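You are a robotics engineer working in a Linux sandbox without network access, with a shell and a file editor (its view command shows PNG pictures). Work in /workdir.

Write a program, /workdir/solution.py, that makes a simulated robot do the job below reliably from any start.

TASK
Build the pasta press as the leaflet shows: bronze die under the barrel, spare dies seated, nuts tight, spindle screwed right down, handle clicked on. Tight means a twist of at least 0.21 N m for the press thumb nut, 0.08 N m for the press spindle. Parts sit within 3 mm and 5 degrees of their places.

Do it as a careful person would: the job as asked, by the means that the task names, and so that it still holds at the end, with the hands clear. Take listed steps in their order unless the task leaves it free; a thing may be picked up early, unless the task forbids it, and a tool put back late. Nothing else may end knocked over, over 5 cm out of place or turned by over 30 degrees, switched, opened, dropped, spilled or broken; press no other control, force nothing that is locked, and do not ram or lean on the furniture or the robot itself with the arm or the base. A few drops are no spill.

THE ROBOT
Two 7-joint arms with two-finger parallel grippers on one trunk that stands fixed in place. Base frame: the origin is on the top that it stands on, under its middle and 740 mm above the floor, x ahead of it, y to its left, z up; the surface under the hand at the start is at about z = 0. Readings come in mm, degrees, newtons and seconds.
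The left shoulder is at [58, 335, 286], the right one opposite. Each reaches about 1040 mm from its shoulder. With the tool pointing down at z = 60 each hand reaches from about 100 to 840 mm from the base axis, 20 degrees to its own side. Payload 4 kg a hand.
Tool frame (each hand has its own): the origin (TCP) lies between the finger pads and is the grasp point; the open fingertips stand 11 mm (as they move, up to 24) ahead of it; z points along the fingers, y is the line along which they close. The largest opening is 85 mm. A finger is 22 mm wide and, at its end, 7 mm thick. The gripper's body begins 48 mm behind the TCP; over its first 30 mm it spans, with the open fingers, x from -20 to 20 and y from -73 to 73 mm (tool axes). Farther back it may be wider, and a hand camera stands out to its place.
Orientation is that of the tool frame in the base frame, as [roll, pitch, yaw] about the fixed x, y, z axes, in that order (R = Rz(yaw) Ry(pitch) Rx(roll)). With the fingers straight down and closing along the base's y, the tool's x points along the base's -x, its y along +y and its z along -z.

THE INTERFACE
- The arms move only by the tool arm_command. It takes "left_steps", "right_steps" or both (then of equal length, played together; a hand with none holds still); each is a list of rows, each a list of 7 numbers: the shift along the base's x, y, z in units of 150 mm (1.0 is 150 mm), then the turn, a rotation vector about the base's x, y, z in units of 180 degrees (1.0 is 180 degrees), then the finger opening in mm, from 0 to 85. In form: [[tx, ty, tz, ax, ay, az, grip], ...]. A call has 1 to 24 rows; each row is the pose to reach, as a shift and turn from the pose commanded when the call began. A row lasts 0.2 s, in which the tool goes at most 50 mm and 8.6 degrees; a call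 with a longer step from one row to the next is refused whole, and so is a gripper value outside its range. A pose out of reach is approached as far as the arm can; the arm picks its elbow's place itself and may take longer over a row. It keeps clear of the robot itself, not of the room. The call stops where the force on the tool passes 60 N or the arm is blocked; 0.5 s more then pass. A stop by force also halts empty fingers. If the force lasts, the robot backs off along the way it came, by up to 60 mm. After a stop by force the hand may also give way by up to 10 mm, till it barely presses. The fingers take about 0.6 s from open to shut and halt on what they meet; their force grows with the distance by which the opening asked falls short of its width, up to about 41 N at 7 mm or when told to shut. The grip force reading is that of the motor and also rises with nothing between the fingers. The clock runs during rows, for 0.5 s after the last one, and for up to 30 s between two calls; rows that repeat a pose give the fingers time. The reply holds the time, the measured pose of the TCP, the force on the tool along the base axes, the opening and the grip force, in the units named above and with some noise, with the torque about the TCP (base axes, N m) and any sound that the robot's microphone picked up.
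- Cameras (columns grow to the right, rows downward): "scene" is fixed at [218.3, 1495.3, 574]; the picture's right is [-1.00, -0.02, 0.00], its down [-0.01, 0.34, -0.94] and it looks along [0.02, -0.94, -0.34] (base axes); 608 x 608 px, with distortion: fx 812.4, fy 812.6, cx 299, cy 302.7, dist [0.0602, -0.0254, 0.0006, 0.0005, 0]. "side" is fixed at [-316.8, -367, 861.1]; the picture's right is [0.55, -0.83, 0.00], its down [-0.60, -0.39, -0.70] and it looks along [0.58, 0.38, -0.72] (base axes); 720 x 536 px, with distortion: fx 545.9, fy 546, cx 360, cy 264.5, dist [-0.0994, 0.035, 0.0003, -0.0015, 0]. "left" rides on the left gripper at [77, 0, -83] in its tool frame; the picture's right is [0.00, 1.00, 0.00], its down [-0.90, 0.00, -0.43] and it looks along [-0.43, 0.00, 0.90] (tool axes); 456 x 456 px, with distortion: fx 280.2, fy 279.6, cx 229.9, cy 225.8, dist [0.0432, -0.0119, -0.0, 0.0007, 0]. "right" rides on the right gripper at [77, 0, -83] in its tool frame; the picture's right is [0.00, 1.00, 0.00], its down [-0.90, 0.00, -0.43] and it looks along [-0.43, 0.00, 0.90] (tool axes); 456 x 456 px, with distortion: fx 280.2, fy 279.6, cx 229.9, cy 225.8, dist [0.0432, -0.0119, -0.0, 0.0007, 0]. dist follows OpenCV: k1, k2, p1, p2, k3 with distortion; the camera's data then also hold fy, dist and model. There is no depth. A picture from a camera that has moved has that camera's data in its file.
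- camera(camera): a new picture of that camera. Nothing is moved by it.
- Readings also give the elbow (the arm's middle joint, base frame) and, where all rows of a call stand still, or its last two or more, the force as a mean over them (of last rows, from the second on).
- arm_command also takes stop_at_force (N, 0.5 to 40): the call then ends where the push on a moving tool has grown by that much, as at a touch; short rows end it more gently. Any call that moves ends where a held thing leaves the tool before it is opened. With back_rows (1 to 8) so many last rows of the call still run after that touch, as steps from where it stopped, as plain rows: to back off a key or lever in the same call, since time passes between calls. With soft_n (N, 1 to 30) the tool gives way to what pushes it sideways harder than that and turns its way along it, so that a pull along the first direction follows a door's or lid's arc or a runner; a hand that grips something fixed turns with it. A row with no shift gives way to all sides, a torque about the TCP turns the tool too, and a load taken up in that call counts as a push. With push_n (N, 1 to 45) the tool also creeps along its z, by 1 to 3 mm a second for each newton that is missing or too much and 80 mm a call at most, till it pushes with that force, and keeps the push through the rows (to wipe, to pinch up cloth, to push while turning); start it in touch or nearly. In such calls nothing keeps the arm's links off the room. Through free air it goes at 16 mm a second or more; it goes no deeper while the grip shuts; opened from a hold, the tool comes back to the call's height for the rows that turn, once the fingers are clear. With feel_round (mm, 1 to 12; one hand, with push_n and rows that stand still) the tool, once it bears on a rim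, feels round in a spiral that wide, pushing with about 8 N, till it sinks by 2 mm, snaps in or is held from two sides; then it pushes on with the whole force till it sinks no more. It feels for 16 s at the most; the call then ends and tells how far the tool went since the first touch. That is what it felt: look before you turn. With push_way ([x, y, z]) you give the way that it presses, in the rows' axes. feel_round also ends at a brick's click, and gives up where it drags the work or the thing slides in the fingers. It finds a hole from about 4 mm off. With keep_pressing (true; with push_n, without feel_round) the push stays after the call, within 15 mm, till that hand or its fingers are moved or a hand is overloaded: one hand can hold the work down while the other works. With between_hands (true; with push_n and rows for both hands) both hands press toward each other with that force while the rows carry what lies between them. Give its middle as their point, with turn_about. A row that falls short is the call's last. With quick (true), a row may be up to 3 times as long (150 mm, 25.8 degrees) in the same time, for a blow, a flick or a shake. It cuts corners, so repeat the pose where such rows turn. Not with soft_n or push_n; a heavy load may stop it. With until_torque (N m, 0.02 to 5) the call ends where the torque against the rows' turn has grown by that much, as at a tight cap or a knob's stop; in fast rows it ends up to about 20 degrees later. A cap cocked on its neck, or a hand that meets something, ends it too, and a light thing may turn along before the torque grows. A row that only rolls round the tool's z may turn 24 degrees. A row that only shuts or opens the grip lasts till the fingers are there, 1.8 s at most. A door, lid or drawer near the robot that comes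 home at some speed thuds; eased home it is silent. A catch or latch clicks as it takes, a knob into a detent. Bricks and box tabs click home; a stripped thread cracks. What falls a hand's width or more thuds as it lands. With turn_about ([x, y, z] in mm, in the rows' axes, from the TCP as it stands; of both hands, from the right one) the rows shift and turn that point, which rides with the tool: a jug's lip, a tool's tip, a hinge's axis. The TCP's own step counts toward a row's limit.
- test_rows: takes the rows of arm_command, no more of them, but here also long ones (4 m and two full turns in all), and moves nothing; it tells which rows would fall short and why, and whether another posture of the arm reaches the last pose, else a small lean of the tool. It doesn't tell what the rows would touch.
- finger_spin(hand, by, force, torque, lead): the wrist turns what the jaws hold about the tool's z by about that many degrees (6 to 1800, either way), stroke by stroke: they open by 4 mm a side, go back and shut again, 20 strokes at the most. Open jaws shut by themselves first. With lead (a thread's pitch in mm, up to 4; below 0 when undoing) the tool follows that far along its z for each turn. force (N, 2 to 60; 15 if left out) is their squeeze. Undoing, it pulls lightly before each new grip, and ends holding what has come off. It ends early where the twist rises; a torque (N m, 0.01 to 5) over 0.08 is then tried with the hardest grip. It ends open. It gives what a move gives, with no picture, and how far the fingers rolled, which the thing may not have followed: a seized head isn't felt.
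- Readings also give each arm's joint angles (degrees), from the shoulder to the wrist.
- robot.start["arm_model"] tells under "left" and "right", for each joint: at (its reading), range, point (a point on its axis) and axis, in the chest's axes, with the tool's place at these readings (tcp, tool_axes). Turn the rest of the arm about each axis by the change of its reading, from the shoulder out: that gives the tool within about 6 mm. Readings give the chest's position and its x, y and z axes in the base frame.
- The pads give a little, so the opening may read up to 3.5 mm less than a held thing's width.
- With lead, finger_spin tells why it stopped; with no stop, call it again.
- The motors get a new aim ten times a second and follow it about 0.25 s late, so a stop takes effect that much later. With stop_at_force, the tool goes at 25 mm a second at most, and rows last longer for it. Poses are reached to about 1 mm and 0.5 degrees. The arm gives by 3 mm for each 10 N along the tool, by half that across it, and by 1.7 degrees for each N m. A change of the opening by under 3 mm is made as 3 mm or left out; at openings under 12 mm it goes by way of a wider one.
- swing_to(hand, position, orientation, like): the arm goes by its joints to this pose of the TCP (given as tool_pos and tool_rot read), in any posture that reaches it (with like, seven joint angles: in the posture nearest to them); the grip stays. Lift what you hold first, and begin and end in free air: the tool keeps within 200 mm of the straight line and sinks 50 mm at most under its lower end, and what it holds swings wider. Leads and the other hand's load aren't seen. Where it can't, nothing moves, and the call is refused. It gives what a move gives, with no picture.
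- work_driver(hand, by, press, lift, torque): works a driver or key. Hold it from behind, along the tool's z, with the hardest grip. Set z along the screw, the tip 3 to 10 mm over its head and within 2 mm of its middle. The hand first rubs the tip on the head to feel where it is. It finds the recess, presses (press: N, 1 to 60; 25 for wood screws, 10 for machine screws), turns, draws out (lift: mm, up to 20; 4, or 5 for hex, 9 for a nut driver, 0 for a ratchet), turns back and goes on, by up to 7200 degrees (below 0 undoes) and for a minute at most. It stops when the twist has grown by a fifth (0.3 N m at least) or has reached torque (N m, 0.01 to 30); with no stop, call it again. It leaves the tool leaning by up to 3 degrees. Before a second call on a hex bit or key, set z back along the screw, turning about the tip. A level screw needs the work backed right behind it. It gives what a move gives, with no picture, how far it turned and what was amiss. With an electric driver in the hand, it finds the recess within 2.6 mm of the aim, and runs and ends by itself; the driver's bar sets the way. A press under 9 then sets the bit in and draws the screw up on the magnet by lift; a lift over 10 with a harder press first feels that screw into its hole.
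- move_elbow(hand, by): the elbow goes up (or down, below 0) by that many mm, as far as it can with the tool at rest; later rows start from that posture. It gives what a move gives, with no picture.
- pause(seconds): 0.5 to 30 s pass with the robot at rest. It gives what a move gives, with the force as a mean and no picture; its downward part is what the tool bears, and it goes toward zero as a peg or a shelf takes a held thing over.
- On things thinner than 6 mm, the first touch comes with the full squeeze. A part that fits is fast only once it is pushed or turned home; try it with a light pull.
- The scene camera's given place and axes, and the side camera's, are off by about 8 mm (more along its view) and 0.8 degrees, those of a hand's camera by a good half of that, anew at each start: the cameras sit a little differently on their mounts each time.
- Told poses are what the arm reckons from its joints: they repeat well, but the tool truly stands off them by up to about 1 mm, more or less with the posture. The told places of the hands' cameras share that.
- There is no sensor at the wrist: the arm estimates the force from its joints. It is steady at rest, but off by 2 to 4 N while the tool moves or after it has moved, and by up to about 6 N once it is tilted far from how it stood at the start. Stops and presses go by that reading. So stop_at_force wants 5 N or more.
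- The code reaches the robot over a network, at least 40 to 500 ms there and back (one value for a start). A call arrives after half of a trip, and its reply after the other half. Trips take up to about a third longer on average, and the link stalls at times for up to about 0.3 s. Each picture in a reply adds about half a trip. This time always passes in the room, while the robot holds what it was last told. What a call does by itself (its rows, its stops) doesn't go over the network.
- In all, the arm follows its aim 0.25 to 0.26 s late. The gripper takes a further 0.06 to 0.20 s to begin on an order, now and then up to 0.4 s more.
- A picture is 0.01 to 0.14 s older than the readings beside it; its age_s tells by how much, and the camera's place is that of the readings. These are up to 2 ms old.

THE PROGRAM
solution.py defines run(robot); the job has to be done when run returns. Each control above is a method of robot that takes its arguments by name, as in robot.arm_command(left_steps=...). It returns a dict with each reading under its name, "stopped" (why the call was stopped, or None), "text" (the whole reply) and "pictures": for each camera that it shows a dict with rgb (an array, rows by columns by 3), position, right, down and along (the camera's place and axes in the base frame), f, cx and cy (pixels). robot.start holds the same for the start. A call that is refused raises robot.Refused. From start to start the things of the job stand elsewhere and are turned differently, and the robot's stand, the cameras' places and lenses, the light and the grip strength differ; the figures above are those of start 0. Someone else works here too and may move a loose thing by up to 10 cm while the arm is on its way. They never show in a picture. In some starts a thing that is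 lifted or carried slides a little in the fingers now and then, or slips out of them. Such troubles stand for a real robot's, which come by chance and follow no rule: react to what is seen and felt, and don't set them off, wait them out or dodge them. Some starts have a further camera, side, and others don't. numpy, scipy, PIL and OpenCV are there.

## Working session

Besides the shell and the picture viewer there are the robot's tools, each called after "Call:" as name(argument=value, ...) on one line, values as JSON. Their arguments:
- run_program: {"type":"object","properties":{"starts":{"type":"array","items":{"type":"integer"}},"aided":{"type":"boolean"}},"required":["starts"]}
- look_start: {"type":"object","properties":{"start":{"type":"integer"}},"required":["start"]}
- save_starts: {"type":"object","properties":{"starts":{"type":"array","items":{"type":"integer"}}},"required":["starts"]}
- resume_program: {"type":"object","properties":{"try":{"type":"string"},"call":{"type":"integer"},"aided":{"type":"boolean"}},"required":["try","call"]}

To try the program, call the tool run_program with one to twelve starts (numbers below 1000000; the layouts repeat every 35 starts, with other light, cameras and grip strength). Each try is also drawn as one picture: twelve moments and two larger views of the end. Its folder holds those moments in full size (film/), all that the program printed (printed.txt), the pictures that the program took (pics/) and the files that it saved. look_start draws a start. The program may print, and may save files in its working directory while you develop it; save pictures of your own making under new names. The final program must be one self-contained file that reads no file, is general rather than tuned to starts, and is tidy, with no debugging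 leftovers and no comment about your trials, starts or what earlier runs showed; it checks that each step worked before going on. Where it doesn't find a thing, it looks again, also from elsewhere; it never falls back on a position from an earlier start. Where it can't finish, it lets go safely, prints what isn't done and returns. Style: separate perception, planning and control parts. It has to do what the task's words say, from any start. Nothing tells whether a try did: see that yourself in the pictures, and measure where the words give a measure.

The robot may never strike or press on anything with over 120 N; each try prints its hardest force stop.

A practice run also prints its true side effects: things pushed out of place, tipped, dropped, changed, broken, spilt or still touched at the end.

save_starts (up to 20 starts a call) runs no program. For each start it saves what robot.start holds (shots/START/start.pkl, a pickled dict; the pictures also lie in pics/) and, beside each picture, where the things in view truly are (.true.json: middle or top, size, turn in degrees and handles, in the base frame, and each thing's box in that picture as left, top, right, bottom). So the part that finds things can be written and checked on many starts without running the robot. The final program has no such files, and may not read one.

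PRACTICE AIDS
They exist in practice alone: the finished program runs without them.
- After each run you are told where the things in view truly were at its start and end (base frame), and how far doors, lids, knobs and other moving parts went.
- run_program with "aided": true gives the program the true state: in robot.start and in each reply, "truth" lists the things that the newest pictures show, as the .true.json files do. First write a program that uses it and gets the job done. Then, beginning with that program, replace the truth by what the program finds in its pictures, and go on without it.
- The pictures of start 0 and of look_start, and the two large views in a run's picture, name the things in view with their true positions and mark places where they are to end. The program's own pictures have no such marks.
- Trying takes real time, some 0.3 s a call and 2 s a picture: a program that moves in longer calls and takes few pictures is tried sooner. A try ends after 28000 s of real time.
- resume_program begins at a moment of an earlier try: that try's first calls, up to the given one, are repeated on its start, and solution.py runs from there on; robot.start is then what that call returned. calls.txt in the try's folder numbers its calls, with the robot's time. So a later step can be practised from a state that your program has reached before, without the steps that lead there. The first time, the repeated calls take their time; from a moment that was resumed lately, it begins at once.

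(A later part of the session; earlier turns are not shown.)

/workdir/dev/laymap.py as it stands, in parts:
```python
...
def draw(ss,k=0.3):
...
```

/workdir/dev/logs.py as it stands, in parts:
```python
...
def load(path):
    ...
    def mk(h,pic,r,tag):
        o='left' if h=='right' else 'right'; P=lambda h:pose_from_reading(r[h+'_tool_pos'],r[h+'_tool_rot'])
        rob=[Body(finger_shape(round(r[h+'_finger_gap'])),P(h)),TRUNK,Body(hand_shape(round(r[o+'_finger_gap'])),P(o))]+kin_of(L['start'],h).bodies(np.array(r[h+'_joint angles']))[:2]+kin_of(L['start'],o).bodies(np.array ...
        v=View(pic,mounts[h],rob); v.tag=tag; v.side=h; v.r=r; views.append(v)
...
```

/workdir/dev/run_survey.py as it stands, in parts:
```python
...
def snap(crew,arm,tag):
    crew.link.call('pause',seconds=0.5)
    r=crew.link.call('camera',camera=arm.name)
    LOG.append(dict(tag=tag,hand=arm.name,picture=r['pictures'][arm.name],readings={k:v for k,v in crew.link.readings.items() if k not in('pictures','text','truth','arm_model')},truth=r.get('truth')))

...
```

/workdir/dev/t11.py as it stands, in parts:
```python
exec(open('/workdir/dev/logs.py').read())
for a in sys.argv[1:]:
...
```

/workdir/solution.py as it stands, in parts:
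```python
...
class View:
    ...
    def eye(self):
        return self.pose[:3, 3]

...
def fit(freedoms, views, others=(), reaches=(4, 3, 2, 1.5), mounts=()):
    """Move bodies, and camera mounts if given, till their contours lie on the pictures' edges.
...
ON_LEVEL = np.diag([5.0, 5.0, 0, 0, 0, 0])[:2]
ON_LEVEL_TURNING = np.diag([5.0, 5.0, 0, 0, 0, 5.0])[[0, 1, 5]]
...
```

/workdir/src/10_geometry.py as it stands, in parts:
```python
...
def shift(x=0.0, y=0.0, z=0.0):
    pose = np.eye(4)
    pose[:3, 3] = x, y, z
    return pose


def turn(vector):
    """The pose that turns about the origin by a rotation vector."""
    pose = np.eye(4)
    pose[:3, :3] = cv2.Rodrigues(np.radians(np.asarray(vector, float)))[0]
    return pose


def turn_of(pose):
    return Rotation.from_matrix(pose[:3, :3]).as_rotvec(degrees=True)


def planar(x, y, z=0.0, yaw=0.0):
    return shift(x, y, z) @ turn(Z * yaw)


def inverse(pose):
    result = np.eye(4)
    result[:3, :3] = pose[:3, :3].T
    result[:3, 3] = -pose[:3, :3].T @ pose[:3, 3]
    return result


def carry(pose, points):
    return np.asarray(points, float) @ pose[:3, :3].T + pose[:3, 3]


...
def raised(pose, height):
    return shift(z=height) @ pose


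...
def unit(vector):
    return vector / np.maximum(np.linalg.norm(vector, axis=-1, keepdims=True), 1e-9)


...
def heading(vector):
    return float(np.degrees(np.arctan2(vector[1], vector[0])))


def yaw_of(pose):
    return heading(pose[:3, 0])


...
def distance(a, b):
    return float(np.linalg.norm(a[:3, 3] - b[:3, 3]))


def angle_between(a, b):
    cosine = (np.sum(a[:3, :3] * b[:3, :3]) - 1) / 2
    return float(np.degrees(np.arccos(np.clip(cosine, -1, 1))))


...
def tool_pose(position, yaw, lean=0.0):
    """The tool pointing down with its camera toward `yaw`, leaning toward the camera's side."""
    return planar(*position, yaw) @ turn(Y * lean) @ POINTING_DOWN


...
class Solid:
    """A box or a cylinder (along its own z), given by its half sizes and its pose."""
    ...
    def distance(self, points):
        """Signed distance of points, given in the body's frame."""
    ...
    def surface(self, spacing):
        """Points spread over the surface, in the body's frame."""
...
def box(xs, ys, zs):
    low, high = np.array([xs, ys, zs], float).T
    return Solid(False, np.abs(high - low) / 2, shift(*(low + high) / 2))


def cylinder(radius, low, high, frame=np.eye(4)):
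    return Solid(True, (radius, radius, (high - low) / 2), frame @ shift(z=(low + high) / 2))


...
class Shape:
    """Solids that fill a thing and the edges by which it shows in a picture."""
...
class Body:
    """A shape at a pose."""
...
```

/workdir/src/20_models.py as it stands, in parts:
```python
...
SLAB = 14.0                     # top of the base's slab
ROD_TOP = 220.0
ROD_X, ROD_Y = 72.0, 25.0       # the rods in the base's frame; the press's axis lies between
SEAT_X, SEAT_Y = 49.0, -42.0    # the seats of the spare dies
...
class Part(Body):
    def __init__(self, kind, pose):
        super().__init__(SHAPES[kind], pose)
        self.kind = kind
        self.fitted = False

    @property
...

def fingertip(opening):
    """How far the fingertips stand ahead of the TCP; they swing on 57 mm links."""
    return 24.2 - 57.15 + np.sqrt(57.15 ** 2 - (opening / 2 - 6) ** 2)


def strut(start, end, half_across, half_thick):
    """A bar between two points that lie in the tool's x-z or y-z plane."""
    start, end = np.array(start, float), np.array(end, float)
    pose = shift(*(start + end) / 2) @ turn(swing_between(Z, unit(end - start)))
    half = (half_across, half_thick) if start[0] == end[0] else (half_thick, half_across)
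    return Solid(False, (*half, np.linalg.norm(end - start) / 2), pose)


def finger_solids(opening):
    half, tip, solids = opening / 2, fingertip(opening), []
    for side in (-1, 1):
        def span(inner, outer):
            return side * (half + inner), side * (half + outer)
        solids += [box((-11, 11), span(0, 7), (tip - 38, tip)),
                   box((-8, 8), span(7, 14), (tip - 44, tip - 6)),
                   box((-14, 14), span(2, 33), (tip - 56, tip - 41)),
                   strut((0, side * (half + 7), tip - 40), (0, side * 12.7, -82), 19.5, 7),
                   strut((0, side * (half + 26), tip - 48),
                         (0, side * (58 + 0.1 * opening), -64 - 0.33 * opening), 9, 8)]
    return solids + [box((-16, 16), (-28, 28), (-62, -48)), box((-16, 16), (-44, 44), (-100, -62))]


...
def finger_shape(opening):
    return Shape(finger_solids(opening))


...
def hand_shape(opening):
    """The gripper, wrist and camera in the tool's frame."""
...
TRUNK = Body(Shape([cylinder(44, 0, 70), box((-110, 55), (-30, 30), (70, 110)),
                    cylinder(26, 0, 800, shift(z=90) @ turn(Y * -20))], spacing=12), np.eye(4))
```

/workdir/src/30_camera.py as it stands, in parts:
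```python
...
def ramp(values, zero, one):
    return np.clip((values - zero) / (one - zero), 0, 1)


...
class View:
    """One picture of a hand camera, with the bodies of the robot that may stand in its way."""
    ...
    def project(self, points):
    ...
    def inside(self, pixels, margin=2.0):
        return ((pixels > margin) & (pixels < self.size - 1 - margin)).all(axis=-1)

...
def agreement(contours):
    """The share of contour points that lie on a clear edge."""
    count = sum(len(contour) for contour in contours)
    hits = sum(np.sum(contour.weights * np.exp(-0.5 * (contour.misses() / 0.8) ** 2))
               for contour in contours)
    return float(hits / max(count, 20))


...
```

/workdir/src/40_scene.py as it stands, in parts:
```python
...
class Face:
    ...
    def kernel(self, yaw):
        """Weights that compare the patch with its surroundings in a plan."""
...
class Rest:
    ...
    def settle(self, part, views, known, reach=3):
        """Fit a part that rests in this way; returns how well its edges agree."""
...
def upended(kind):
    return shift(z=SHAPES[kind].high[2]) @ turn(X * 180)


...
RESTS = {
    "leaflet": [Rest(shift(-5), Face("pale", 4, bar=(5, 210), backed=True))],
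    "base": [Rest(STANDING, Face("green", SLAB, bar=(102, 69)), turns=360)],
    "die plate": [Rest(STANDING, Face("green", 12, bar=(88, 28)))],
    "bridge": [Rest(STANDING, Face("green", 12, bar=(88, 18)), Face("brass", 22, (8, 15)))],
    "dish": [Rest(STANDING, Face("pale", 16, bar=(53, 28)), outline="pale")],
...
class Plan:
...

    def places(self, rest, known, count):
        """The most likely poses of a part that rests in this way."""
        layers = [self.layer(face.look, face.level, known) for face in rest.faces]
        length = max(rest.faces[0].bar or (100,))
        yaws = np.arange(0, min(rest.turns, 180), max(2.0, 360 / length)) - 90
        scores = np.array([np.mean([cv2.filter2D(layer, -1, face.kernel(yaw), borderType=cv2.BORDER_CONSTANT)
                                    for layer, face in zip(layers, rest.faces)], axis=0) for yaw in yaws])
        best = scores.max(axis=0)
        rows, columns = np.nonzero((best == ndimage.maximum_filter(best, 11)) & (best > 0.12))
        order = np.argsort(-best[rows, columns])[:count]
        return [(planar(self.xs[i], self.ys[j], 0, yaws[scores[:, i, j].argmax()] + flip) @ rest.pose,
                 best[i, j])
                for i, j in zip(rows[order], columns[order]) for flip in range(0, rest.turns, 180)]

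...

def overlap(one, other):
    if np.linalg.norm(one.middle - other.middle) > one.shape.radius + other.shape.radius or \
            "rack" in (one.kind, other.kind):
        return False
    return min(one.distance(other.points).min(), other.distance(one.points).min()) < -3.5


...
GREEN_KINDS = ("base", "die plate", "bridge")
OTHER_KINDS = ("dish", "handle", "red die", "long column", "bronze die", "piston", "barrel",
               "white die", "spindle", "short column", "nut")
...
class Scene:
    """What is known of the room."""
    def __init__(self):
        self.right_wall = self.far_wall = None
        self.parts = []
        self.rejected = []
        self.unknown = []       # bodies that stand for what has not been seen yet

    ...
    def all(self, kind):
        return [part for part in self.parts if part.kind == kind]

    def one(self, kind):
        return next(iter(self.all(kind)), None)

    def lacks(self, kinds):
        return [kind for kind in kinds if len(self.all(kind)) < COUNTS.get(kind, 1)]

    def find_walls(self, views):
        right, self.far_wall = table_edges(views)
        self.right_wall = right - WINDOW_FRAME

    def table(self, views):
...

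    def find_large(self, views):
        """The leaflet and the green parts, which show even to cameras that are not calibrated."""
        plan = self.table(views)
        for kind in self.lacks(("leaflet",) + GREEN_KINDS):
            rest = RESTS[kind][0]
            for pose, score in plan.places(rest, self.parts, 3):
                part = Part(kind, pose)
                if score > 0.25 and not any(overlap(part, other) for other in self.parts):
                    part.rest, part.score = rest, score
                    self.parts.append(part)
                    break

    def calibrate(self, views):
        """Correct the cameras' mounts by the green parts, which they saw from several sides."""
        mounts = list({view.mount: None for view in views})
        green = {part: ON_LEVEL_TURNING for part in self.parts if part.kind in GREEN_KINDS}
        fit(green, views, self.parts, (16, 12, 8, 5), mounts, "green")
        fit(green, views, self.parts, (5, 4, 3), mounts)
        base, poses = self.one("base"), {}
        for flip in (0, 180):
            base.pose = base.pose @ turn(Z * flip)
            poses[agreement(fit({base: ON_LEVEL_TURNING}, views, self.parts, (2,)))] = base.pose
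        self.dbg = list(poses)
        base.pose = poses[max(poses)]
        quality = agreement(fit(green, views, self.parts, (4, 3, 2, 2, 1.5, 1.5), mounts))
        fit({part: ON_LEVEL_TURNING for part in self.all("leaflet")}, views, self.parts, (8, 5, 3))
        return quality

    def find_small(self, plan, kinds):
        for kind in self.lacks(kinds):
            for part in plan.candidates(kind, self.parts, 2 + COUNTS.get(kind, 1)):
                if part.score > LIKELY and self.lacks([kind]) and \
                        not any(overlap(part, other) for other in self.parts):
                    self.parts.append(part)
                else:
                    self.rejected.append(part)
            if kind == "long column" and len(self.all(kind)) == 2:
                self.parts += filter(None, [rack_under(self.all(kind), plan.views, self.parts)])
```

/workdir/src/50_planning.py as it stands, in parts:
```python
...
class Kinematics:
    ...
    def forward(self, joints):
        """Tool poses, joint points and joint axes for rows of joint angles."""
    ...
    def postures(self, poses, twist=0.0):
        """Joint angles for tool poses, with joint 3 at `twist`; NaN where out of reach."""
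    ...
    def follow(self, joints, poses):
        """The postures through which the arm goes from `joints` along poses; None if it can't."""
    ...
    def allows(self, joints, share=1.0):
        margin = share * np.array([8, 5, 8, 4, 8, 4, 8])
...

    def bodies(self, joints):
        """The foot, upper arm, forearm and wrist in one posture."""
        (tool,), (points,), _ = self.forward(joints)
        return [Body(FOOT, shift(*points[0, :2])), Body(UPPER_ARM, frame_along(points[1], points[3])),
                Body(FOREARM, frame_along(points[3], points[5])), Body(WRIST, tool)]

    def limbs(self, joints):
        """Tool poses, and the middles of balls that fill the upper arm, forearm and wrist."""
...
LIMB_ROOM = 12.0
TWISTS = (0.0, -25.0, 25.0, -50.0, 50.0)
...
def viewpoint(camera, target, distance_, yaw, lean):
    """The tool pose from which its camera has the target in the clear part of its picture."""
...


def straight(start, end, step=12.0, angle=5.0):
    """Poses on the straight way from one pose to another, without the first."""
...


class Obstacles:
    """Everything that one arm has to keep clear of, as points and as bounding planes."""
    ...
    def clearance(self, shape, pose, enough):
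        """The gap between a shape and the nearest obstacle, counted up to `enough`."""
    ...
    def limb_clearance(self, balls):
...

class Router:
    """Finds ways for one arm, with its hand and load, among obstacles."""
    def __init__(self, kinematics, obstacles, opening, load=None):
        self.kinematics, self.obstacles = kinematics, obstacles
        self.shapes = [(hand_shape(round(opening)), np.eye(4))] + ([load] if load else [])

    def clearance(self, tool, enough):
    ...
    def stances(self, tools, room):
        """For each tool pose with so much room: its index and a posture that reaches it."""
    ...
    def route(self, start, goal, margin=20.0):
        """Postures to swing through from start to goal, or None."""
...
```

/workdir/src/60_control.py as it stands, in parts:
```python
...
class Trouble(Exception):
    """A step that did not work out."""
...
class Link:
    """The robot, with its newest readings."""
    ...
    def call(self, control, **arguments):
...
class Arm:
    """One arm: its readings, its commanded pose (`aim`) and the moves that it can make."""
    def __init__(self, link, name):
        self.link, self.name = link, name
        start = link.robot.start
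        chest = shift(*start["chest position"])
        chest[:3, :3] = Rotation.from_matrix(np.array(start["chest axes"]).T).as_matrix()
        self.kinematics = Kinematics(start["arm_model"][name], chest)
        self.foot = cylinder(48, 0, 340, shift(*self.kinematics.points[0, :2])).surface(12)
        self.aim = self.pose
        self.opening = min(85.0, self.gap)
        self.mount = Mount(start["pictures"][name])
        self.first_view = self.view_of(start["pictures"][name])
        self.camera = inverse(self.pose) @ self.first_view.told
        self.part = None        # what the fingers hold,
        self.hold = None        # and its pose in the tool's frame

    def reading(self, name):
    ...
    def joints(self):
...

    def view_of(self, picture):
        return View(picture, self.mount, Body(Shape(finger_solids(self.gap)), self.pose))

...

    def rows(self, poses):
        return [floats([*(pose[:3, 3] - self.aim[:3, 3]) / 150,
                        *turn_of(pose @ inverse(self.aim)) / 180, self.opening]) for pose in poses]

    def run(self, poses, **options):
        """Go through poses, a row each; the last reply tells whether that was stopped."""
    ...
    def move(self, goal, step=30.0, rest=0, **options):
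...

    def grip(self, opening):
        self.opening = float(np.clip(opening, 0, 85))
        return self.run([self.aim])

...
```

```bash
cd /workdir && python3 - <<'E'
import re
def sub(f,a,b,n=1):
    s=open(f).read(); assert a in s,(f,a); open(f,'w').write(s.replace(a,b,n))
f='src/40_scene.py'
s=open(f).read()
i=s.index('    def places(self'); j=s.index('def overlap(')
s=s[:i]+'''    def places(self, kind, rest, known):
        """Parts that may rest in this way beside the known ones, the likeliest places first."""
        layers = [self.layer(face.look, face.level, known) for face in rest.faces]
        length = max(rest.faces[0].bar or (100,))
        yaws = np.arange(0, min(rest.turns, 180), max(2.0, 360 / length)) - 90
        scores = np.array([np.mean([cv2.filter2D(layer, -1, face.kernel(yaw), borderType=cv2.BORDER_CONSTANT)
                                    for layer, face in zip(layers, rest.faces)], axis=0) for yaw in yaws])
        best = scores.max(axis=0)
        peaks = np.argwhere((best == ndimage.maximum_filter(best, 11)) & (best > 0.12))
        for i, j in sorted(peaks, key=lambda peak: -best[tuple(peak)]):
            for flip in range(0, rest.turns, 180):
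                part = Part(kind, planar(self.xs[i], self.ys[j], 0, yaws[scores[:, i, j].argmax()] + flip)
                            @ rest.pose)
                part.rest, part.score = rest, best[i, j]
                if not any(overlap(part, other) for other in known):
                    yield part

    def candidates(self, kind, known, count=3):
        """Parts of a kind, fitted to the views, the likeliest first."""
        found = []
        for rest in RESTS[kind]:
            for part in itertools.islice(self.places(kind, rest, known), count * max(1, rest.turns // 180)):
                views = [view for view in self.views if view.inside(view.project(part.middle), -20)]
                part.score *= rest.settle(part, views, known)
                found.append(part)
        return sorted(found, key=lambda part: -part.score)


'''+s[j:]
s=s.replace('''            rest = RESTS[kind][0]
            for pose, score in plan.places(rest, self.parts, 3):
                part = Part(kind, pose)
                if score > 0.25 and not any(overlap(part, other) for other in self.parts):
                    part.rest, part.score = rest, score
                    self.parts.append(part)
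                    break
''','''            part = next(plan.places(kind, RESTS[kind][0], self.parts), None)
            if part and part.score > 0.25:
                self.parts.append(part)
''')
s=s.replace("        self.rejected = []\n","        self.rejected = []  # dev\n").replace("        self.dbg = list(poses)\n","        self.dbg = list(poses)  # dev\n").replace("                else:\n                    self.rejected.append(part)\n","                else:  # dev\n                    self.rejected.append(part)  # dev\n")
open(f,'w').write(s)
E
OMP_NUM_THREADS=1 python3 dev/t8.py; python3 - <<'E'
import pickle
st=pickle.load(open('/workdir/shots/0/start.pkl','rb')); print(st.keys()); print(st['arm_model']['left']['range'])
E
```

```text
0 q0.62 [0.54 0.23] lacks [] [ 3.  3. 12.] | bas 0.43/0.00, die 0.47/0.00, bri 0.39/0.00, dis 0.20/0.04 E2, han 0.33/0.06, red 0.38/0.00 E2, lon 0.35/0.23, lon 0.26/0.18, bro 0.21/0.00, pis 0.27/0.09, bar 0.44/0.03, whi 0.54/0.03, spi 0.28/0.06 E4, sho 0.34/0.09, sho 0.30/0.09, nut 0.57/0.04, nut 0.56/0.04
24 q0.72 [0.62 0.31] lacks [] [ 3.  3. 13.] | bas 0.58/0.00, die 0.63/0.00, bri 0.40/0.00, dis 0.32/0.11 E2, han 0.44/0.00, red 0.45/0.00, lon 0.35/0.22, lon 0.33/0.19, bro 0.35/0.00, pis 0.46/0.13, bar 0.45/0.05, whi 0.60/0.06, spi 0.21/0.14 A7, sho 0.41/0.26, sho 0.31/0.26, nut 0.70/0.02, nut 0.67/0.02
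2 q0.76 [0.68 0.29] lacks [] [ 3.  3. 13.] | bas 0.67/0.00, die 0.64/0.00, bri 0.55/0.00, dis 0.31/0.09, han 0.45/0.06, red 0.43/0.00, lon 0.42/0.30, lon 0.37/0.27, bro 0.43/0.00, pis 0.36/0.12, bar 0.46/0.14, whi 0.56/0.07, spi 0.26/0.17 E7 A12, sho 0.51/0.16, sho 0.47/0.16, nut 0.75/0.05, nut 0.67/0.05
10 q0.73 [0.3  0.65] lacks [] [ 3.  3. 14.] | bas 0.51/0.00, die 0.59/0.00, bri 0.50/0.00, dis 0.35/0.11, han 0.49/0.17, red 0.50/0.00, lon 0.34/0.20, lon 0.29/0.19, bro 0.27/0.00, pis 0.44/0.11, bar 0.44/0.04, whi 0.62/0.10, spi 0.40/0.16 A148, sho 0.57/0.11, sho 0.35/0.11, nut 0.70/0.04, nut 0.67/0.04
4 q0.69 [0.28 0.6 ] lacks [] [ 3.  3. 13.] | bas 0.70/0.00, die 0.67/0.00, bri 0.53/0.00, dis 0.33/0.08, han 0.33/0.01, red 0.47/0.00, lon 0.39/0.20, lon 0.39/0.20, bro 0.33/0.00, pis 0.30/0.12, bar 0.39/0.05, whi 0.55/0.06, spi 0.32/0.08 E2 A127, sho 0.49/0.08, sho 0.41/0.08, nut 0.62/0.03, nut 0.55/0.03 E2
3 q0.71 [0.64 0.28] lacks [] [ 3.  3. 14.] | bas 0.47/0.00, die 0.57/0.00, bri 0.32/0.00, dis 0.48/0.10 E2, han 0.43/0.09, red 0.45/0.00, lon 0.44/0.21, lon 0.42/0.22, bro 0.51/0.00, pis 0.38/0.14, bar 0.50/0.08, whi 0.67/0.09, spi 0.30/0.16 E2 A165, sho 0.65/0.21, sho 0.55/0.08, nut 0.74/0.04, nut 0.73/0.04
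6 q0.72 [0.65 0.35] lacks [] [ 3.  3. 13.] | bas 0.63/0.00, die 0.60/0.00, bri 0.52/0.00, dis 0.39/0.12, han 0.43/0.00, red 0.50/0.00, lon 0.46/0.25, lon 0.41/0.25, bro 0.51/0.00, pis 0.30/0.12, bar 0.50/0.06, whi 0.70/0.08, spi 0.28/0.15 A11, sho 0.58/0.22, sho 0.37/0.20, nut 0.76/0.05, nut 0.76/0.05
5 q0.74 [0.7  0.34] lacks [] [ 3.  3. 15.] | bas 0.45/0.00, die 0.41/0.00, bri 0.37/0.00, dis 0.45/0.12 E2, han 0.39/0.08, red 0.50/0.00, lon 0.50/0.27, lon 0.48/0.23, bro 0.54/0.00, pis 0.38/0.22, bar 0.44/0.05, whi 0.67/0.07, spi 0.24/0.15 A147, sho 0.53/0.09, sho 0.51/0.09, nut 0.69/0.05, nut 0.67/0.05
7 q0.72 [0.3  0.66] lacks [] [ 3.  3. 13.] | bas 0.68/0.00, die 0.72/0.00, bri 0.57/0.00, dis 0.29/0.05, han 0.28/0.00, red 0.51/0.00, lon 0.43/0.23, lon 0.38/0.21, bro 0.51/0.00, pis 0.40/0.14, bar 0.45/0.03, whi 0.68/0.07, spi 0.34/0.21 E4 A8, sho 0.50/0.13, sho 0.38/0.15, nut 0.75/0.03, nut 0.71/0.03
dict_keys(['stopped', 'text', 'time_s', 'left_tool_pos', 'left_tool_rot', 'left_ft_force', 'left_wrist_torque', 'left_finger_gap', 'left_finger_force', 'left_joint angles', 'left_elbow', 'right_tool_pos', 'right_tool_rot', 'right_ft_force', 'right_wrist_torque', 'right_finger_gap', 'right_finger_force', 'right_joint angles', 'right_elbow', 'chest position', 'chest axes', 'pictures', 'arm_model'])
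[[-175.0, 175.0], [-126.0, 126.0], [-175.0, 175.0], [2.0, 145.0], [-175.0, 175.0], [-117.0, 117.0], [-175.0, 175.0]]
```

```bash
cd /workdir && python3 - <<'E'
def sub(f,a,b,n=1):
    s=open(f).read(); assert a in s,(f,a); open(f,'w').write(s.replace(a,b,n))
f='src/20_models.py'
s=open(f).read()
i=s.index('def finger_solids'); j=s.index('FOOT = ')
s=s[:i]+'''def both_fingers(opening, half_width, across, behind):
    """A box on each finger: from its pad outward, and from its tip backward."""
    return [box((-half_width, half_width), side * (opening / 2 + np.array(across)),
                fingertip(opening) - np.array(behind)) for side in (-1, 1)]


def tip_solids(opening):
    return both_fingers(opening, 11, (0, 7), (0, 38)) + both_fingers(opening, 8, (7, 14), (6, 44))


def linkage_solids(opening):
    half, tip = opening / 2, fingertip(opening)
    solids = both_fingers(opening, 14, (2, 33), (41, 56))
    for side in (-1, 1):
        solids += [strut((0, side * (half + 7), tip - 40), (0, side * 12.7, -82), 19.5, 7),
                   strut((0, side * (half + 26), tip - 48),
                         (0, side * (58 + 0.1 * opening), -64 - 0.33 * opening), 9, 8)]
    return solids + [box((-16, 16), (-28, 28), (-62, -48)), box((-16, 16), (-44, 44), (-100, -62))]


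WRIST_AND_CAMERA = [cylinder(39, -150, -100), cylinder(42, -260, -150),
                    box((-58, -31), (-17, 17), (-123, -82)),
                    Solid(False, (14, 14, 14), shift(82, 0, -99.5) @ turn(Y * -25.4)),
                    strut((36, 0, -123), (72, 0, -106), 6, 5),
                    box((30, 87), (-34, 34), (-172, -140)), box((30, 76), (-47, 47), (-172, -140))]


class Hand:
    """The hand's shapes in the tool's frame, at one opening."""

    def __init__(self, opening):
        tips, linkage = tip_solids(opening), linkage_solids(opening)
        self.tips = Shape(tips)
        self.fingers = Shape(tips + linkage)
        self.upper = Shape(linkage + WRIST_AND_CAMERA)
        self.whole = Shape(tips + linkage + WRIST_AND_CAMERA)


_hands = functools.cache(Hand)


def hand(opening):
    return _hands(round(opening))


'''+s[j:]
s=s.replace('''        self.fitted = False
''','''        self.rest = None        # the way in which it rests while it is loose
        self.fitted = False
''')
s=s.replace('''def fingertip(opening):''','''def merged(parts):
    """Parts as one body, in the frame of the first."""
    solids, edges = [], []
    for part in parts:
        offset = inverse(parts[0].pose) @ part.pose
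        points, tangents = part.shape.edges
        solids += [Solid(solid.round, solid.half, offset @ solid.pose) for solid in part.shape.solids]
        edges.append((carry(offset, points), tangents @ offset[:3, :3].T))
    return Body(Shape(solids, edges, spacing=15), parts[0].pose)


def fingertip(opening):''')
open(f,'w').write(s)
sub('src/50_planning.py','(hand_shape(round(opening)), np.eye(4))','(hand(opening).whole, np.eye(4))')
sub('dev/logs.py',"Body(finger_shape(round(r[h+'_finger_gap'])),P(h))","Body(hand(r[h+'_finger_gap']).fingers,P(h))")
sub('dev/logs.py',"Body(hand_shape(round(r[o+'_finger_gap'])),P(o))","Body(hand(r[o+'_finger_gap']).whole,P(o))")
E
cat > src/55_transfer.py <<'E'


# ======================================================================================
# Planning: the leaflet's steps, grips, and ways straight down to a part or its place
# ======================================================================================

class Step:
    """Where a part goes in the base's frame, and the part (`mate`) that guides it there.

    It meets its mate `entry` above its place, and is let go `slide` above it.
    """

    def __init__(self, kind, at, mate, entry, slide=0.0):
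        self.kind, self.place, self.mate, self.entry, self.slide = kind, shift(*at), mate, entry, slide


def on_rods(kind, level, xs=(-ROD_X, ROD_X), slide=0.0):
    return [Step(kind, (x, ROD_Y, level), "base", ROD_TOP - level, slide) for x in xs]


PLATE_TOP = SLAB + 62 + 12
DIE_FLOOR = PLATE_TOP - 5
BRIDGE_TOP = PLATE_TOP + 100 + 12
PISTON_TOP = DIE_FLOOR + 15 + 75
STEPS = [
    Step("white die", (-SEAT_X, SEAT_Y, SLAB), "base", 5),
    Step("red die", (SEAT_X, SEAT_Y, SLAB), "base", 5),
    Step("dish", (0, ROD_Y, SLAB), "base", 5),
    *on_rods("short column", SLAB),
    *on_rods("die plate", SLAB + 62, [0], slide=12),
    Step("bronze die", (0, ROD_Y, DIE_FLOOR), "die plate", 5),
    Step("barrel", (0, ROD_Y, PLATE_TOP), "bronze die", 10),
    Step("piston", (0, ROD_Y, DIE_FLOOR + 15), "barrel", PLATE_TOP + 64 - DIE_FLOOR - 15),
    *on_rods("long column", PLATE_TOP),
    *on_rods("bridge", BRIDGE_TOP - 12, [0]),
    *on_rods("nut", BRIDGE_TOP),
    Step("spindle", (0, ROD_Y, PISTON_TOP), "bridge", BRIDGE_TOP + 10 - PISTON_TOP),
    Step("handle", (0, ROD_Y, PISTON_TOP + 84), "spindle", 12),
]


class Grip:
    """The tool's pose in a part's frame: `point` lies between the pads, `depth` behind the tips."""

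    def __init__(self, width, point, depth=0.0, lean=0.0, yaw=0.0, play=14.0, cost=0.0):
        self.width, self.opening, self.cost = width, width + play, cost
        self.pose = tool_pose(point, yaw, lean) @ shift(z=depth - fingertip(width))


def axial_grips(width, height, leans, depths):
    """Grips across a round part; the deeper and the less they lean, the better."""
    return [Grip(width, Z * height, depth, lean, cost=abs(lean) / 15 + (lean < 0) + (depths[0] - depth) / 2)
            for lean in leans for depth in depths]


SIDEWAYS = (40, 50, 65, 80, 90, -40, -50, -65, -80, -90)
GRIPS = {
    "white die": [Grip(40, Z * 7)],
    "red die": [Grip(40, Z * 7)],
    "bronze die": [Grip(40, Z * 7)],
    "dish": [Grip(3, (-22, side * 26.5, 8), play=17) for side in (1, -1)],
    "short column": axial_grips(20, 48, SIDEWAYS, (12, 6, 1)),
    "die plate": [Grip(56, (21, 0, 3))],
    "barrel": [Grip(46, Z * 38)] + axial_grips(46, 44, SIDEWAYS, (12, 6)),
    "piston": [Grip(18, Z * 58)],
    "long column": [Grip(16, Z * 78)] + axial_grips(16, 70, SIDEWAYS, (6, 0)),
    "bridge": [Grip(36, Z * 3)],
    "nut": [Grip(28, Z * 3)],
    "spindle": [Grip(28, Z * 66)] + axial_grips(28, 75, SIDEWAYS, (10, 6, 3)),
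    "handle": [Grip(28, Z * 8)],
}
BARS = ("dish", "die plate", "bridge", "handle")


def twins(kind):
    """The poses that leave a part looking the same."""
    turns = [turn(Z * yaw) for yaw in range(0, 360, 180 if kind in BARS else 15)]
    return turns + [upended(kind) @ pose for pose in turns if "column" in kind]


PICK_RISE = 70.0    # of the hover above a part
PLACE_RISE = 45.0   # of the hover above the entry of a place


class Reach:
    """A way straight down from a hover, which the arm takes in `posture`, to a tool pose."""

    def __init__(self, tool, rise, posture, merit):
        self.tool, self.hover, self.posture, self.merit = tool, raised(tool, rise), posture, merit


def room_along(obstacles, grip, tool, rise):
    """How good the room round the hand is on its way down; None if there is too little."""
    if carry(tool, hand(grip.width).whole.hull)[:, 2].min() < 1.2:
        return None
    opened, tips, upper = hand(grip.opening), 6.0, 12.0
    for height in np.linspace(0, rise, 2 + int(rise / 18)):
        tips = obstacles.clearance(opened.tips, raised(tool, height), tips)
        upper = obstacles.clearance(opened.upper, raised(tool, height), upper)
        if tips < 1.0 or upper < 3.0:
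            return None
    return tips + upper


def best_reach(kinematics, obstacles, grip, tools, rise):
    """The reach to one of the tool poses that has the most room and the least strain, or None."""
    options = []
    for twist in TWISTS if tools else ():
        low, high = np.split(kinematics.postures(tools + [raised(tool, rise) for tool in tools], twist), 2)
        strain = kinematics.strain(low) + kinematics.strain(high) + abs(twist) / 12
        options += [(strain[i], i, low[i], high[i])
                    for i in np.nonzero(np.abs(low - high).max(axis=1) < 70)[0]]
    best, rooms = None, {}
    for strain, index, low, high in sorted(options, key=lambda option: option[0]):
        if best and best.merit > 17 - strain:
            break
        if index not in rooms:
            rooms[index] = room_along(obstacles, grip, tools[index], rise)
        if rooms[index] and (not best or rooms[index] - strain > best.merit):
            path = kinematics.follow(high, straight(raised(tools[index], rise), tools[index], 30))
            if path is not None and \
                    obstacles.limb_clearance(kinematics.limbs(np.r_[[high, low], path])[1]) > LIMB_ROOM:
                best = Reach(tools[index], rise, high, rooms[index] - strain)
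    return best


def pick_reach(kinematics, obstacles, part, grip):
    tools = [part.pose @ twin @ grip.pose for twin in twins(part.kind)]
    tools = [tool for tool in tools if abs(tool[2, 1]) < 0.1 and tool[2, 2] < -0.4]
    return best_reach(kinematics, obstacles, grip, tools, PICK_RISE)


def place_reach(kinematics, obstacles, step, base, grip):
    place = raised(base.pose @ step.place, step.slide)
    tools = [place @ twin @ grip.pose for twin in twins(step.kind) if twin[2, 2] > 0]
    return best_reach(kinematics, obstacles, grip, tools, step.entry - step.slide + PLACE_RISE)
E
python3 - <<'E'
def sub(f,a,b,n=1):
    s=open(f).read(); assert a in s,(f,a); open(f,'w').write(s.replace(a,b,n))
f='/workdir/src/50_planning.py'
sub(f,'''    def bodies(self, joints):''','''    def strain(self, joints):
        """How near postures come to the joints' ends, a straight wrist or a straight elbow."""
        spare = np.minimum(joints - self.range[:, 0], self.range[:, 1] - joints)
        return (ramp(spare, 30, 5).sum(axis=-1) + ramp(np.abs(joints[..., 5]), 30, 5)
                + ramp(joints[..., 3], 45, 15)) * 2 + np.abs(joints[..., 4]) / 100

    def bodies(self, joints):''')
f='/workdir/src/60_control.py'
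s=open(f).read()
s=s.replace('''        self.foot = cylinder(48, 0, 340, shift(*self.kinematics.points[0, :2])).surface(12)
''','').replace('''        self.first_view = self.view_of(start["pictures"][name])
        self.camera = inverse(self.pose) @ self.first_view.told
''','''        self.camera = inverse(self.pose) @ View(start["pictures"][name], self.mount, []).told
        self.home = None        # the posture in which it rests
''')
i=s.index('    def view_of'); j=s.index('    def rows')
s=s[:i]+'''    def bodies(self, joints=None):
        """The foot, the limbs and the hand, now or in another posture."""
        tool = self.pose if joints is None else self.kinematics.forward(joints)[0][0]
        return self.kinematics.bodies(self.joints if joints is None else joints) + \\
            [Body(hand(self.gap).whole, tool)]

'''+s[j:]
s=s.replace('''    def grip(self, opening):''','''    def settle(self, goal):
        """Go to a pose and make up for what the arm stands off it."""
        self.move(goal, step=15)
        for _ in range(3):
            pose = self.pose
            print("      settle", np.round(pose[:3, 3] - goal[:3, 3], 2), np.round(turn_of(pose @ inverse(goal)), 2))  # dev
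            if distance(goal, pose) < 0.3 and angle_between(goal, pose) < 0.15:
                break
            self.move(goal @ inverse(pose) @ self.aim)

    def lower(self, depths, force=6.0, **options):
        """Go straight down, a row for each depth; tells whether something was met on the way."""
        return bool(self.run([raised(self.aim, -depth) for depth in depths],
                             stop_at_force=force, **options)["stopped"])

    def grip(self, opening):''')
open(f,'w').write(s)
E
cat > src/65_crew.py <<'E'


class Crew:
    """Both arms, and their ways through the scene.  One works while the other rests."""

    def __init__(self, robot, scene):
        self.link, self.scene = Link(robot), scene
        self.arms = self.left, self.right = Arm(self.link, "left"), Arm(self.link, "right")
        self.working = set(self.arms)

    def other(self, arm):
        return self.left if arm is self.right else self.right

    def view(self, arm, picture):
        robot = [Body(hand(arm.gap).fingers, arm.pose), TRUNK]
        return View(picture, arm.mount, robot + arm.bodies()[:2] + self.other(arm).bodies())

    def look(self, arm):
        self.link.call("pause", seconds=0.5)
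        view = self.view(arm, self.link.call("camera", camera=arm.name)["pictures"][arm.name])
        if arm.part:
            arm.part.pose = arm.pose @ arm.hold
        DEV.snap(self, arm, view)  # dev
        return view

    def obstacles(self, arm, without=(), other_joints=None):
        robot = [body.points for body in (TRUNK, *self.other(arm).bodies(other_joints))]
        return Obstacles(self.scene, np.concatenate(robot), arm.bodies()[0].points, (*without, arm.part))

    def router(self, arm):
        load = (arm.part.shape, arm.hold) if arm.part else None
        return Router(arm.kinematics, self.obstacles(arm), arm.gap, load)

    def engage(self, arm):
        if self.other(arm) in self.working:
            self.rest(self.other(arm))
        self.working.add(arm)

    def swing(self, arm, router, posture, goal):
        way = router.route(arm.joints, posture)
        return bool(way) and all(arm.swing(joints) for joints in way[:-1]) and arm.swing(posture, goal)

    def hover(self, arm, reach):
        self.engage(arm)
        if not self.swing(arm, self.router(arm), reach.posture, reach.hover):
            raise Trouble(f"the {arm.name} arm finds no way")

    def travel(self, arm, goals, room):
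        """Swing to the first of the tool poses that has room and a clear way."""
        router = self.router(arm)
        for index, posture in itertools.islice(router.stances(goals, room), 4):
            if self.swing(arm, router, posture, goals[index]):
                return
        raise Trouble(f"the {arm.name} arm finds no way")

    def rest(self, arm):
        """Tuck an arm in beside its own foot, as far outward as the room allows."""
        side = 1 if arm is self.left else -1
        shoulder = shift(*arm.kinematics.shoulder[:2])
        self.travel(arm, [shoulder @ turn(Z * side * angle) @ tool_pose((out, 0, 330), 0)
                          for out in (230, 300) for angle in range(60, -21, -10)], room=20.0)
        arm.home = arm.joints
        self.working.discard(arm)
E
cat > src/70_scout.py <<'E'


# ======================================================================================
# Control: looking round
# ======================================================================================

CEILING = Body(Shape([box((120, 760), (-800, 800), (234, 235))], spacing=25), np.eye(4))


class Scout:
    """Takes the hand cameras where they are needed to keep the scene up to date."""

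    def __init__(self, crew):
        self.crew, self.scene = crew, crew.scene

    def view(self, arm, target, away, yaw, spread=90):
        """A view of a point on the table from so far away, turned about that way if possible."""
        options = sorted(itertools.product(np.linspace(-spread, spread, 7), (0, 12, -12, 24, -24, 36)),
                         key=lambda option: abs(option[0]) + 2 * abs(option[1]))
        inward = unit(np.array([400, arm.kinematics.shoulder[1] / 2]) - target)
        self.crew.engage(arm)
        self.crew.travel(arm, [viewpoint(arm.camera, (*target + step * inward, 0), away, yaw + more, lean)
                               for step in (0, 90) for more, lean in options], room=20.0)
        return self.crew.look(arm)

    def sweep(self, yaw=0):
        """Views that cover the whole table."""
        views = []
        for arm, lanes in ((self.crew.left, (1040, 770)), (self.crew.right, (500, 230))):
            for x, lane in ((490, 0), (190, 0), (190, 1), (490, 1)):
                views.append(self.view(arm, np.array([x, self.scene.right_wall + lanes[lane]]), 420, yaw))
        return views

    def circle(self, arm, target, yaws):
        out = heading(target[:2] - arm.kinematics.shoulder[:2])
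        return [self.view(arm, target[:2], 380, out + yaw, spread=20) for yaw in yaws]

    def survey(self):
        """Find the walls and all parts, and calibrate the cameras on the way."""
        crew, scene = self.crew, self.scene
        views = [crew.view(arm, crew.link.robot.start["pictures"][arm.name]) for arm in crew.arms]
        scene.unknown = [CEILING]
        scene.find_walls(views)
        views += self.sweep()
        scene.find_walls(views)
        scene.find_large(views)
        for arm in (crew.right, crew.left):
            views += self.circle(arm, scene.one("base").middle, (-135, -45, 45, 135))
        quality = scene.calibrate(views)
        scene.find_small(scene.table(views), OTHER_KINDS)
        print("survey", round(quality, 2), scene.lacks(GREEN_KINDS + OTHER_KINDS))  # dev
        scene.unknown = []
E
cat > src/80_builder.py <<'E'


# ======================================================================================
# Control: building the press
# ======================================================================================

def descent(total, *marks, pace=5.0):
    """Depths for the rows of a way down; they are short around the marks."""
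    depths = [0.0]
    while depths[-1] < total - 1e-6:
        near = min([abs(mark - depths[-1] - 1.5) for mark in marks] + [99])
        depths.append(min(total, depths[-1] + np.clip((near - 3) / 2, 1, pace)))
    return depths[1:]


class Builder:
    def __init__(self, robot):
        self.scene = Scene()
        self.crew = Crew(robot, self.scene)
        self.scout = Scout(self.crew)

    def plan(self, step):
        """The best arm, loose part, grip and reach to pick it with, for a step."""
        crew, base, best = self.crew, self.scene.one("base"), None
        for arm in crew.arms:
            for part in self.scene.all(step.kind):
                if part.fitted:
                    continue
                obstacles = crew.obstacles(arm, [part], crew.other(arm).home)
                for grip in sorted(GRIPS[step.kind], key=lambda grip: grip.cost):
                    bonus = (arm in crew.working) * 1.5 - grip.cost
                    if best and best[0] > 34 + bonus:
                        break
                    pick = pick_reach(arm.kinematics, obstacles, part, grip)
                    place = pick and place_reach(arm.kinematics, obstacles, step, base, grip)
                    if place and (not best or pick.merit + place.merit + bonus > best[0]):
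                        best = pick.merit + place.merit + bonus, arm, part, grip, pick
        if not best:
            raise Trouble(f"no hand can take the {step.kind} to its place")
        print("  plan", best[1].name, round(best[0], 1), "cost", round(best[3].cost, 1), np.round(best[4].posture))  # dev
        return best[1:]

    def pick(self, arm, part, grip, reach):
        arm.grip(grip.opening)
        self.crew.hover(arm, reach)
        expected = part.pose
        view = self.crew.look(arm)
        quality = part.rest.settle(part, [view], self.scene.parts, 6)
        print("    seen", round(quality, 2), np.round(part.pose[:3, 3] - expected[:3, 3], 1), DEV.error(part))  # dev
        DEV.draw(view, [part])  # dev
        tool = part.pose @ inverse(expected) @ reach.tool
        arm.move(raised(tool, PICK_RISE))
        if arm.lower(descent(PICK_RISE - 8)):
            raise Trouble(f"the hand met something over the {part.kind}")
        arm.settle(raised(tool, 6))
        if arm.lower(descent(6, 6)):
            raise Trouble(f"the hand met something beside the {part.kind}")
        arm.grip(0)
        print("    gap", arm.gap, arm.reading("finger_force"), np.round((inverse(tool) @ arm.pose)[:3, 3], 2), arm.force)  # dev
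        if not grip.width - 5 < arm.gap < grip.width + 3:
            raise Trouble(f"the fingers missed the {part.kind}")
        twin = min(twins(part.kind), key=lambda twin: angle_between(part.pose @ twin @ grip.pose, tool))
        offset = (inverse(arm.pose) @ tool)[:3, 3] * [1, 0, 1]
        part.pose = part.pose @ twin
        arm.part, arm.hold = part, shift(*offset) @ inverse(grip.pose)
        arm.move(raised(arm.aim, PICK_RISE), step=12)
        print("    lifted", arm.gap, arm.force)  # dev

    def place(self, arm, step, grip):
        scene, part = self.scene, arm.part
        base = scene.one("base")
        reach = place_reach(arm.kinematics, self.crew.obstacles(arm, (), self.crew.other(arm).home), step, base, grip)
        if not reach:
            raise Trouble(f"the {part.kind} can't be taken to its place")
        self.crew.hover(arm, reach)
        twin = inverse(raised(base.pose @ step.place, step.slide)) @ reach.tool @ inverse(grip.pose)
        view = self.crew.look(arm)
        scene.follow_press([view])
        scene.follow_held(part, arm.pose, view)
        arm.hold = inverse(arm.pose) @ part.pose
        place = base.pose @ step.place @ twin
        if step.mate != "base":
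            mate = scene.one(step.mate)
            scene.follow_fitted(mate, [view])
            place[:2, 3] = mate.pose[:2, 3]
        DEV.draw(view, [p for p in scene.parts if p.fitted] + [part])  # dev
        tool = place @ inverse(arm.hold)
        arm.settle(raised(tool, step.entry + 4))
        self.insert(arm, step, tool)
        self.crew.look(arm)  # dev
        arm.grip(grip.opening)
        part.pose, part.fitted, arm.part = place, True, None
        arm.move(reach.hover, step=15)
        view = self.crew.look(arm)
        scene.follow_press([view])
        scene.follow_fitted(part, [view])
        DEV.draw(view, [p for p in scene.parts if p.fitted])  # dev

    def insert(self, arm, step, tool):
        for attempt in range(3):
            above = arm.pose[2, 3] - tool[2, 3]
            total = above - step.slide + 4 * (step.slide == 0)
            met = arm.lower(descent(total, above - step.entry, above))
            above = arm.pose[2, 3] - tool[2, 3]
            print("    insert", met, "above", round(above, 1), np.round(arm.pose[:2, 3] - tool[:2, 3], 1), arm.force, arm.reading("wrist_torque"))  # dev
            if above < step.slide + 2.5:
                return
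            reply = arm.run([arm.aim] * 2, push_n=10, feel_round=4, push_way=[0, 0, -1])
            print("    feel", reply["text"].split("\n")[0][:400], round(arm.pose[2, 3] - tool[2, 3], 1), np.round(arm.pose[:2, 3] - tool[:2, 3], 1))  # dev
        raise Trouble(f"the {step.kind} doesn't go in")

    def mount(self, step):
        print("STEP", step.kind, self.crew.link.readings["time_s"])  # dev
        arm, part, grip, reach = self.plan(step)
        self.pick(arm, part, grip, reach)
        self.place(arm, step, grip)
E
cat >> src/40_scene.py <<'E'

    def follow_press(self, views):
        """Follow the base, which may have slid, with all that is fitted to it."""
        parts = [self.one("base")] + [part for part in self.parts if part.fitted and part.kind != "base"]
        press, others = merged(parts), [part for part in self.parts if part not in parts]
        fit({press: ON_LEVEL_TURNING}, views, others, (14, 8), look="green")
        quality = agreement(fit({press: ON_LEVEL_TURNING}, views, others, (5, 3, 2, 1.5)))
        change = press.pose @ inverse(parts[0].pose)
        print("    press", round(quality, 2), np.round(press.pose[:2, 3] - parts[0].pose[:2, 3], 1), round(yaw_of(change), 2), end=" ")  # dev
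        for part in parts:
            part.pose = change @ part.pose
        print(DEV.error(parts[0]))  # dev
        return quality

    def follow_fitted(self, part, views):
        before = part.pose  # dev
        freedom = ON_LEVEL_TURNING if part.kind in BARS else ON_LEVEL
        quality = agreement(fit({part: freedom / 4}, views, self.parts, (4, 3, 2, 1.5)))
        print("    fitted", part.kind, round(quality, 2), np.round(part.pose[:2, 3] - before[:2, 3], 1), round(yaw_of(part.pose @ inverse(before)), 2), DEV.error(part))  # dev
        return quality

    def follow_held(self, part, tool, view):
        """Follow a part that may have slid or tipped between the fingers."""
        along, closing, ahead = tool[:3, :3].T
        rows = np.array([[*along * 1.5, 0, 0, 0], [*closing * 0.5, 0, 0, 0], [0, 0, 0, *Z * 0.5],
                         [*ahead * 1.5, 0, 0, 0], [0, 0, 0, *closing * 2]])
        before = part.pose
        quality = agreement(fit({part: rows}, [view], self.parts, (8, 5, 3, 2)))
        print("    held free", round(quality, 2), np.round((part.pose[:3, 3] - before[:3, 3]) @ tool[:3, :3], 1), np.round(turn_of(part.pose @ inverse(before)) @ tool[:3, :3], 1), end="")  # dev
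        part.pose = before
        quality = agreement(fit({part: rows[:3]}, [view], self.parts, (5, 3, 2, 2)))
        print(" level", round(quality, 2), np.round((part.pose[:3, 3] - before[:3, 3]) @ tool[:3, :3], 1), np.round(turn_of(part.pose @ inverse(before)) @ tool[:3, :3], 1), DEV.error(part))  # dev
        return quality
E
python3 - <<'E'
import json
print(open('/workdir/dev/lay2.py').read()[:900])
d=json.load(open('/workdir/shots/0/pics/000_side.true.json')); print(json.dumps(d)[:900])
E
cat /workdir/runs/010_start0/calls.txt | head -5
```

```text
import json,glob,pickle,sys
import numpy as np
def truth(s):
    T={}
    for f in glob.glob(f'/workdir/shots/{s}/pics/*.true.json'):
        for t in json.load(open(f))['things']:
            T[(t['name'],tuple(t['centre']))]=t
    return [T[k] for k in sorted(T)]
if __name__=='__main__':
    names={}
    for s in range(35):
        T=truth(s)
        for t in T: names.setdefault(t['name'],[]).append(t)
        f=lambda n:[ (int(t['centre'][0]),int(t['centre'][1]),int(t['centre'][2]),int(t['yaw']),t['tilt']) for t in T if t['name']==n]
        print(s,len(T),'base',f('pasta press base'),'spin',f('press spindle'),'short',[a[2::2] for a in f('short press column')],'long',[a[2::2] for a in f('long press column')])
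    for n,L in names.items():
        c=np.array([t['centre'] for t in L]); print(n,len(L),c.min(0),c.max(0),set(tuple(t['size']) for t in L),set(t['tilt'] for t in L))

{"time_s": 0.0, "things": [{"name": "pasta press base", "centre": [279.0, 235.0, 110.0], "size": [204.0, 138.0, 220.0], "yaw": 12.0, "tilt": 0, "foot_top_z": [0.0, 220.0], "box": [229, 167, 328, 313]}, {"name": "catch dish", "centre": [452.0, 554.0, 12.0], "size": [106.0, 56.0, 24.0], "yaw": -158.0, "tilt": 0, "foot_top_z": [0.0, 24.0], "box": [210, 163, 244, 196]}, {"name": "white die", "centre": [172.0, 53.0, 8.0], "size": [40.0, 40.0, 15.0], "yaw": 157.0, "tilt": 0, "foot_top_z": [0.0, 15.0], "box": [307, 329, 328, 350]}, {"name": "red die", "centre": [276.0, -182.0, 8.0], "size": [40.0, 40.0, 15.0], "yaw": 151.0, "tilt": 0, "foot_top_z": [0.0, 15.0], "box": [441, 347, 462, 368]}, {"name": "short press column", "centre": [357.0, -165.0, 31.0], "size": [20.0, 19.0, 62.0], "yaw": -69.0, "tilt": 0, "foot_top_z": [0.0, 62.0], "box": [456, 304, 471, 331]}, {"name": "long press column", "ce
1 8.0 s swing_to
2 14.9 s swing_to
3 16.0 s pause
4 16.2 s camera
5 18.8 s swing_to
```

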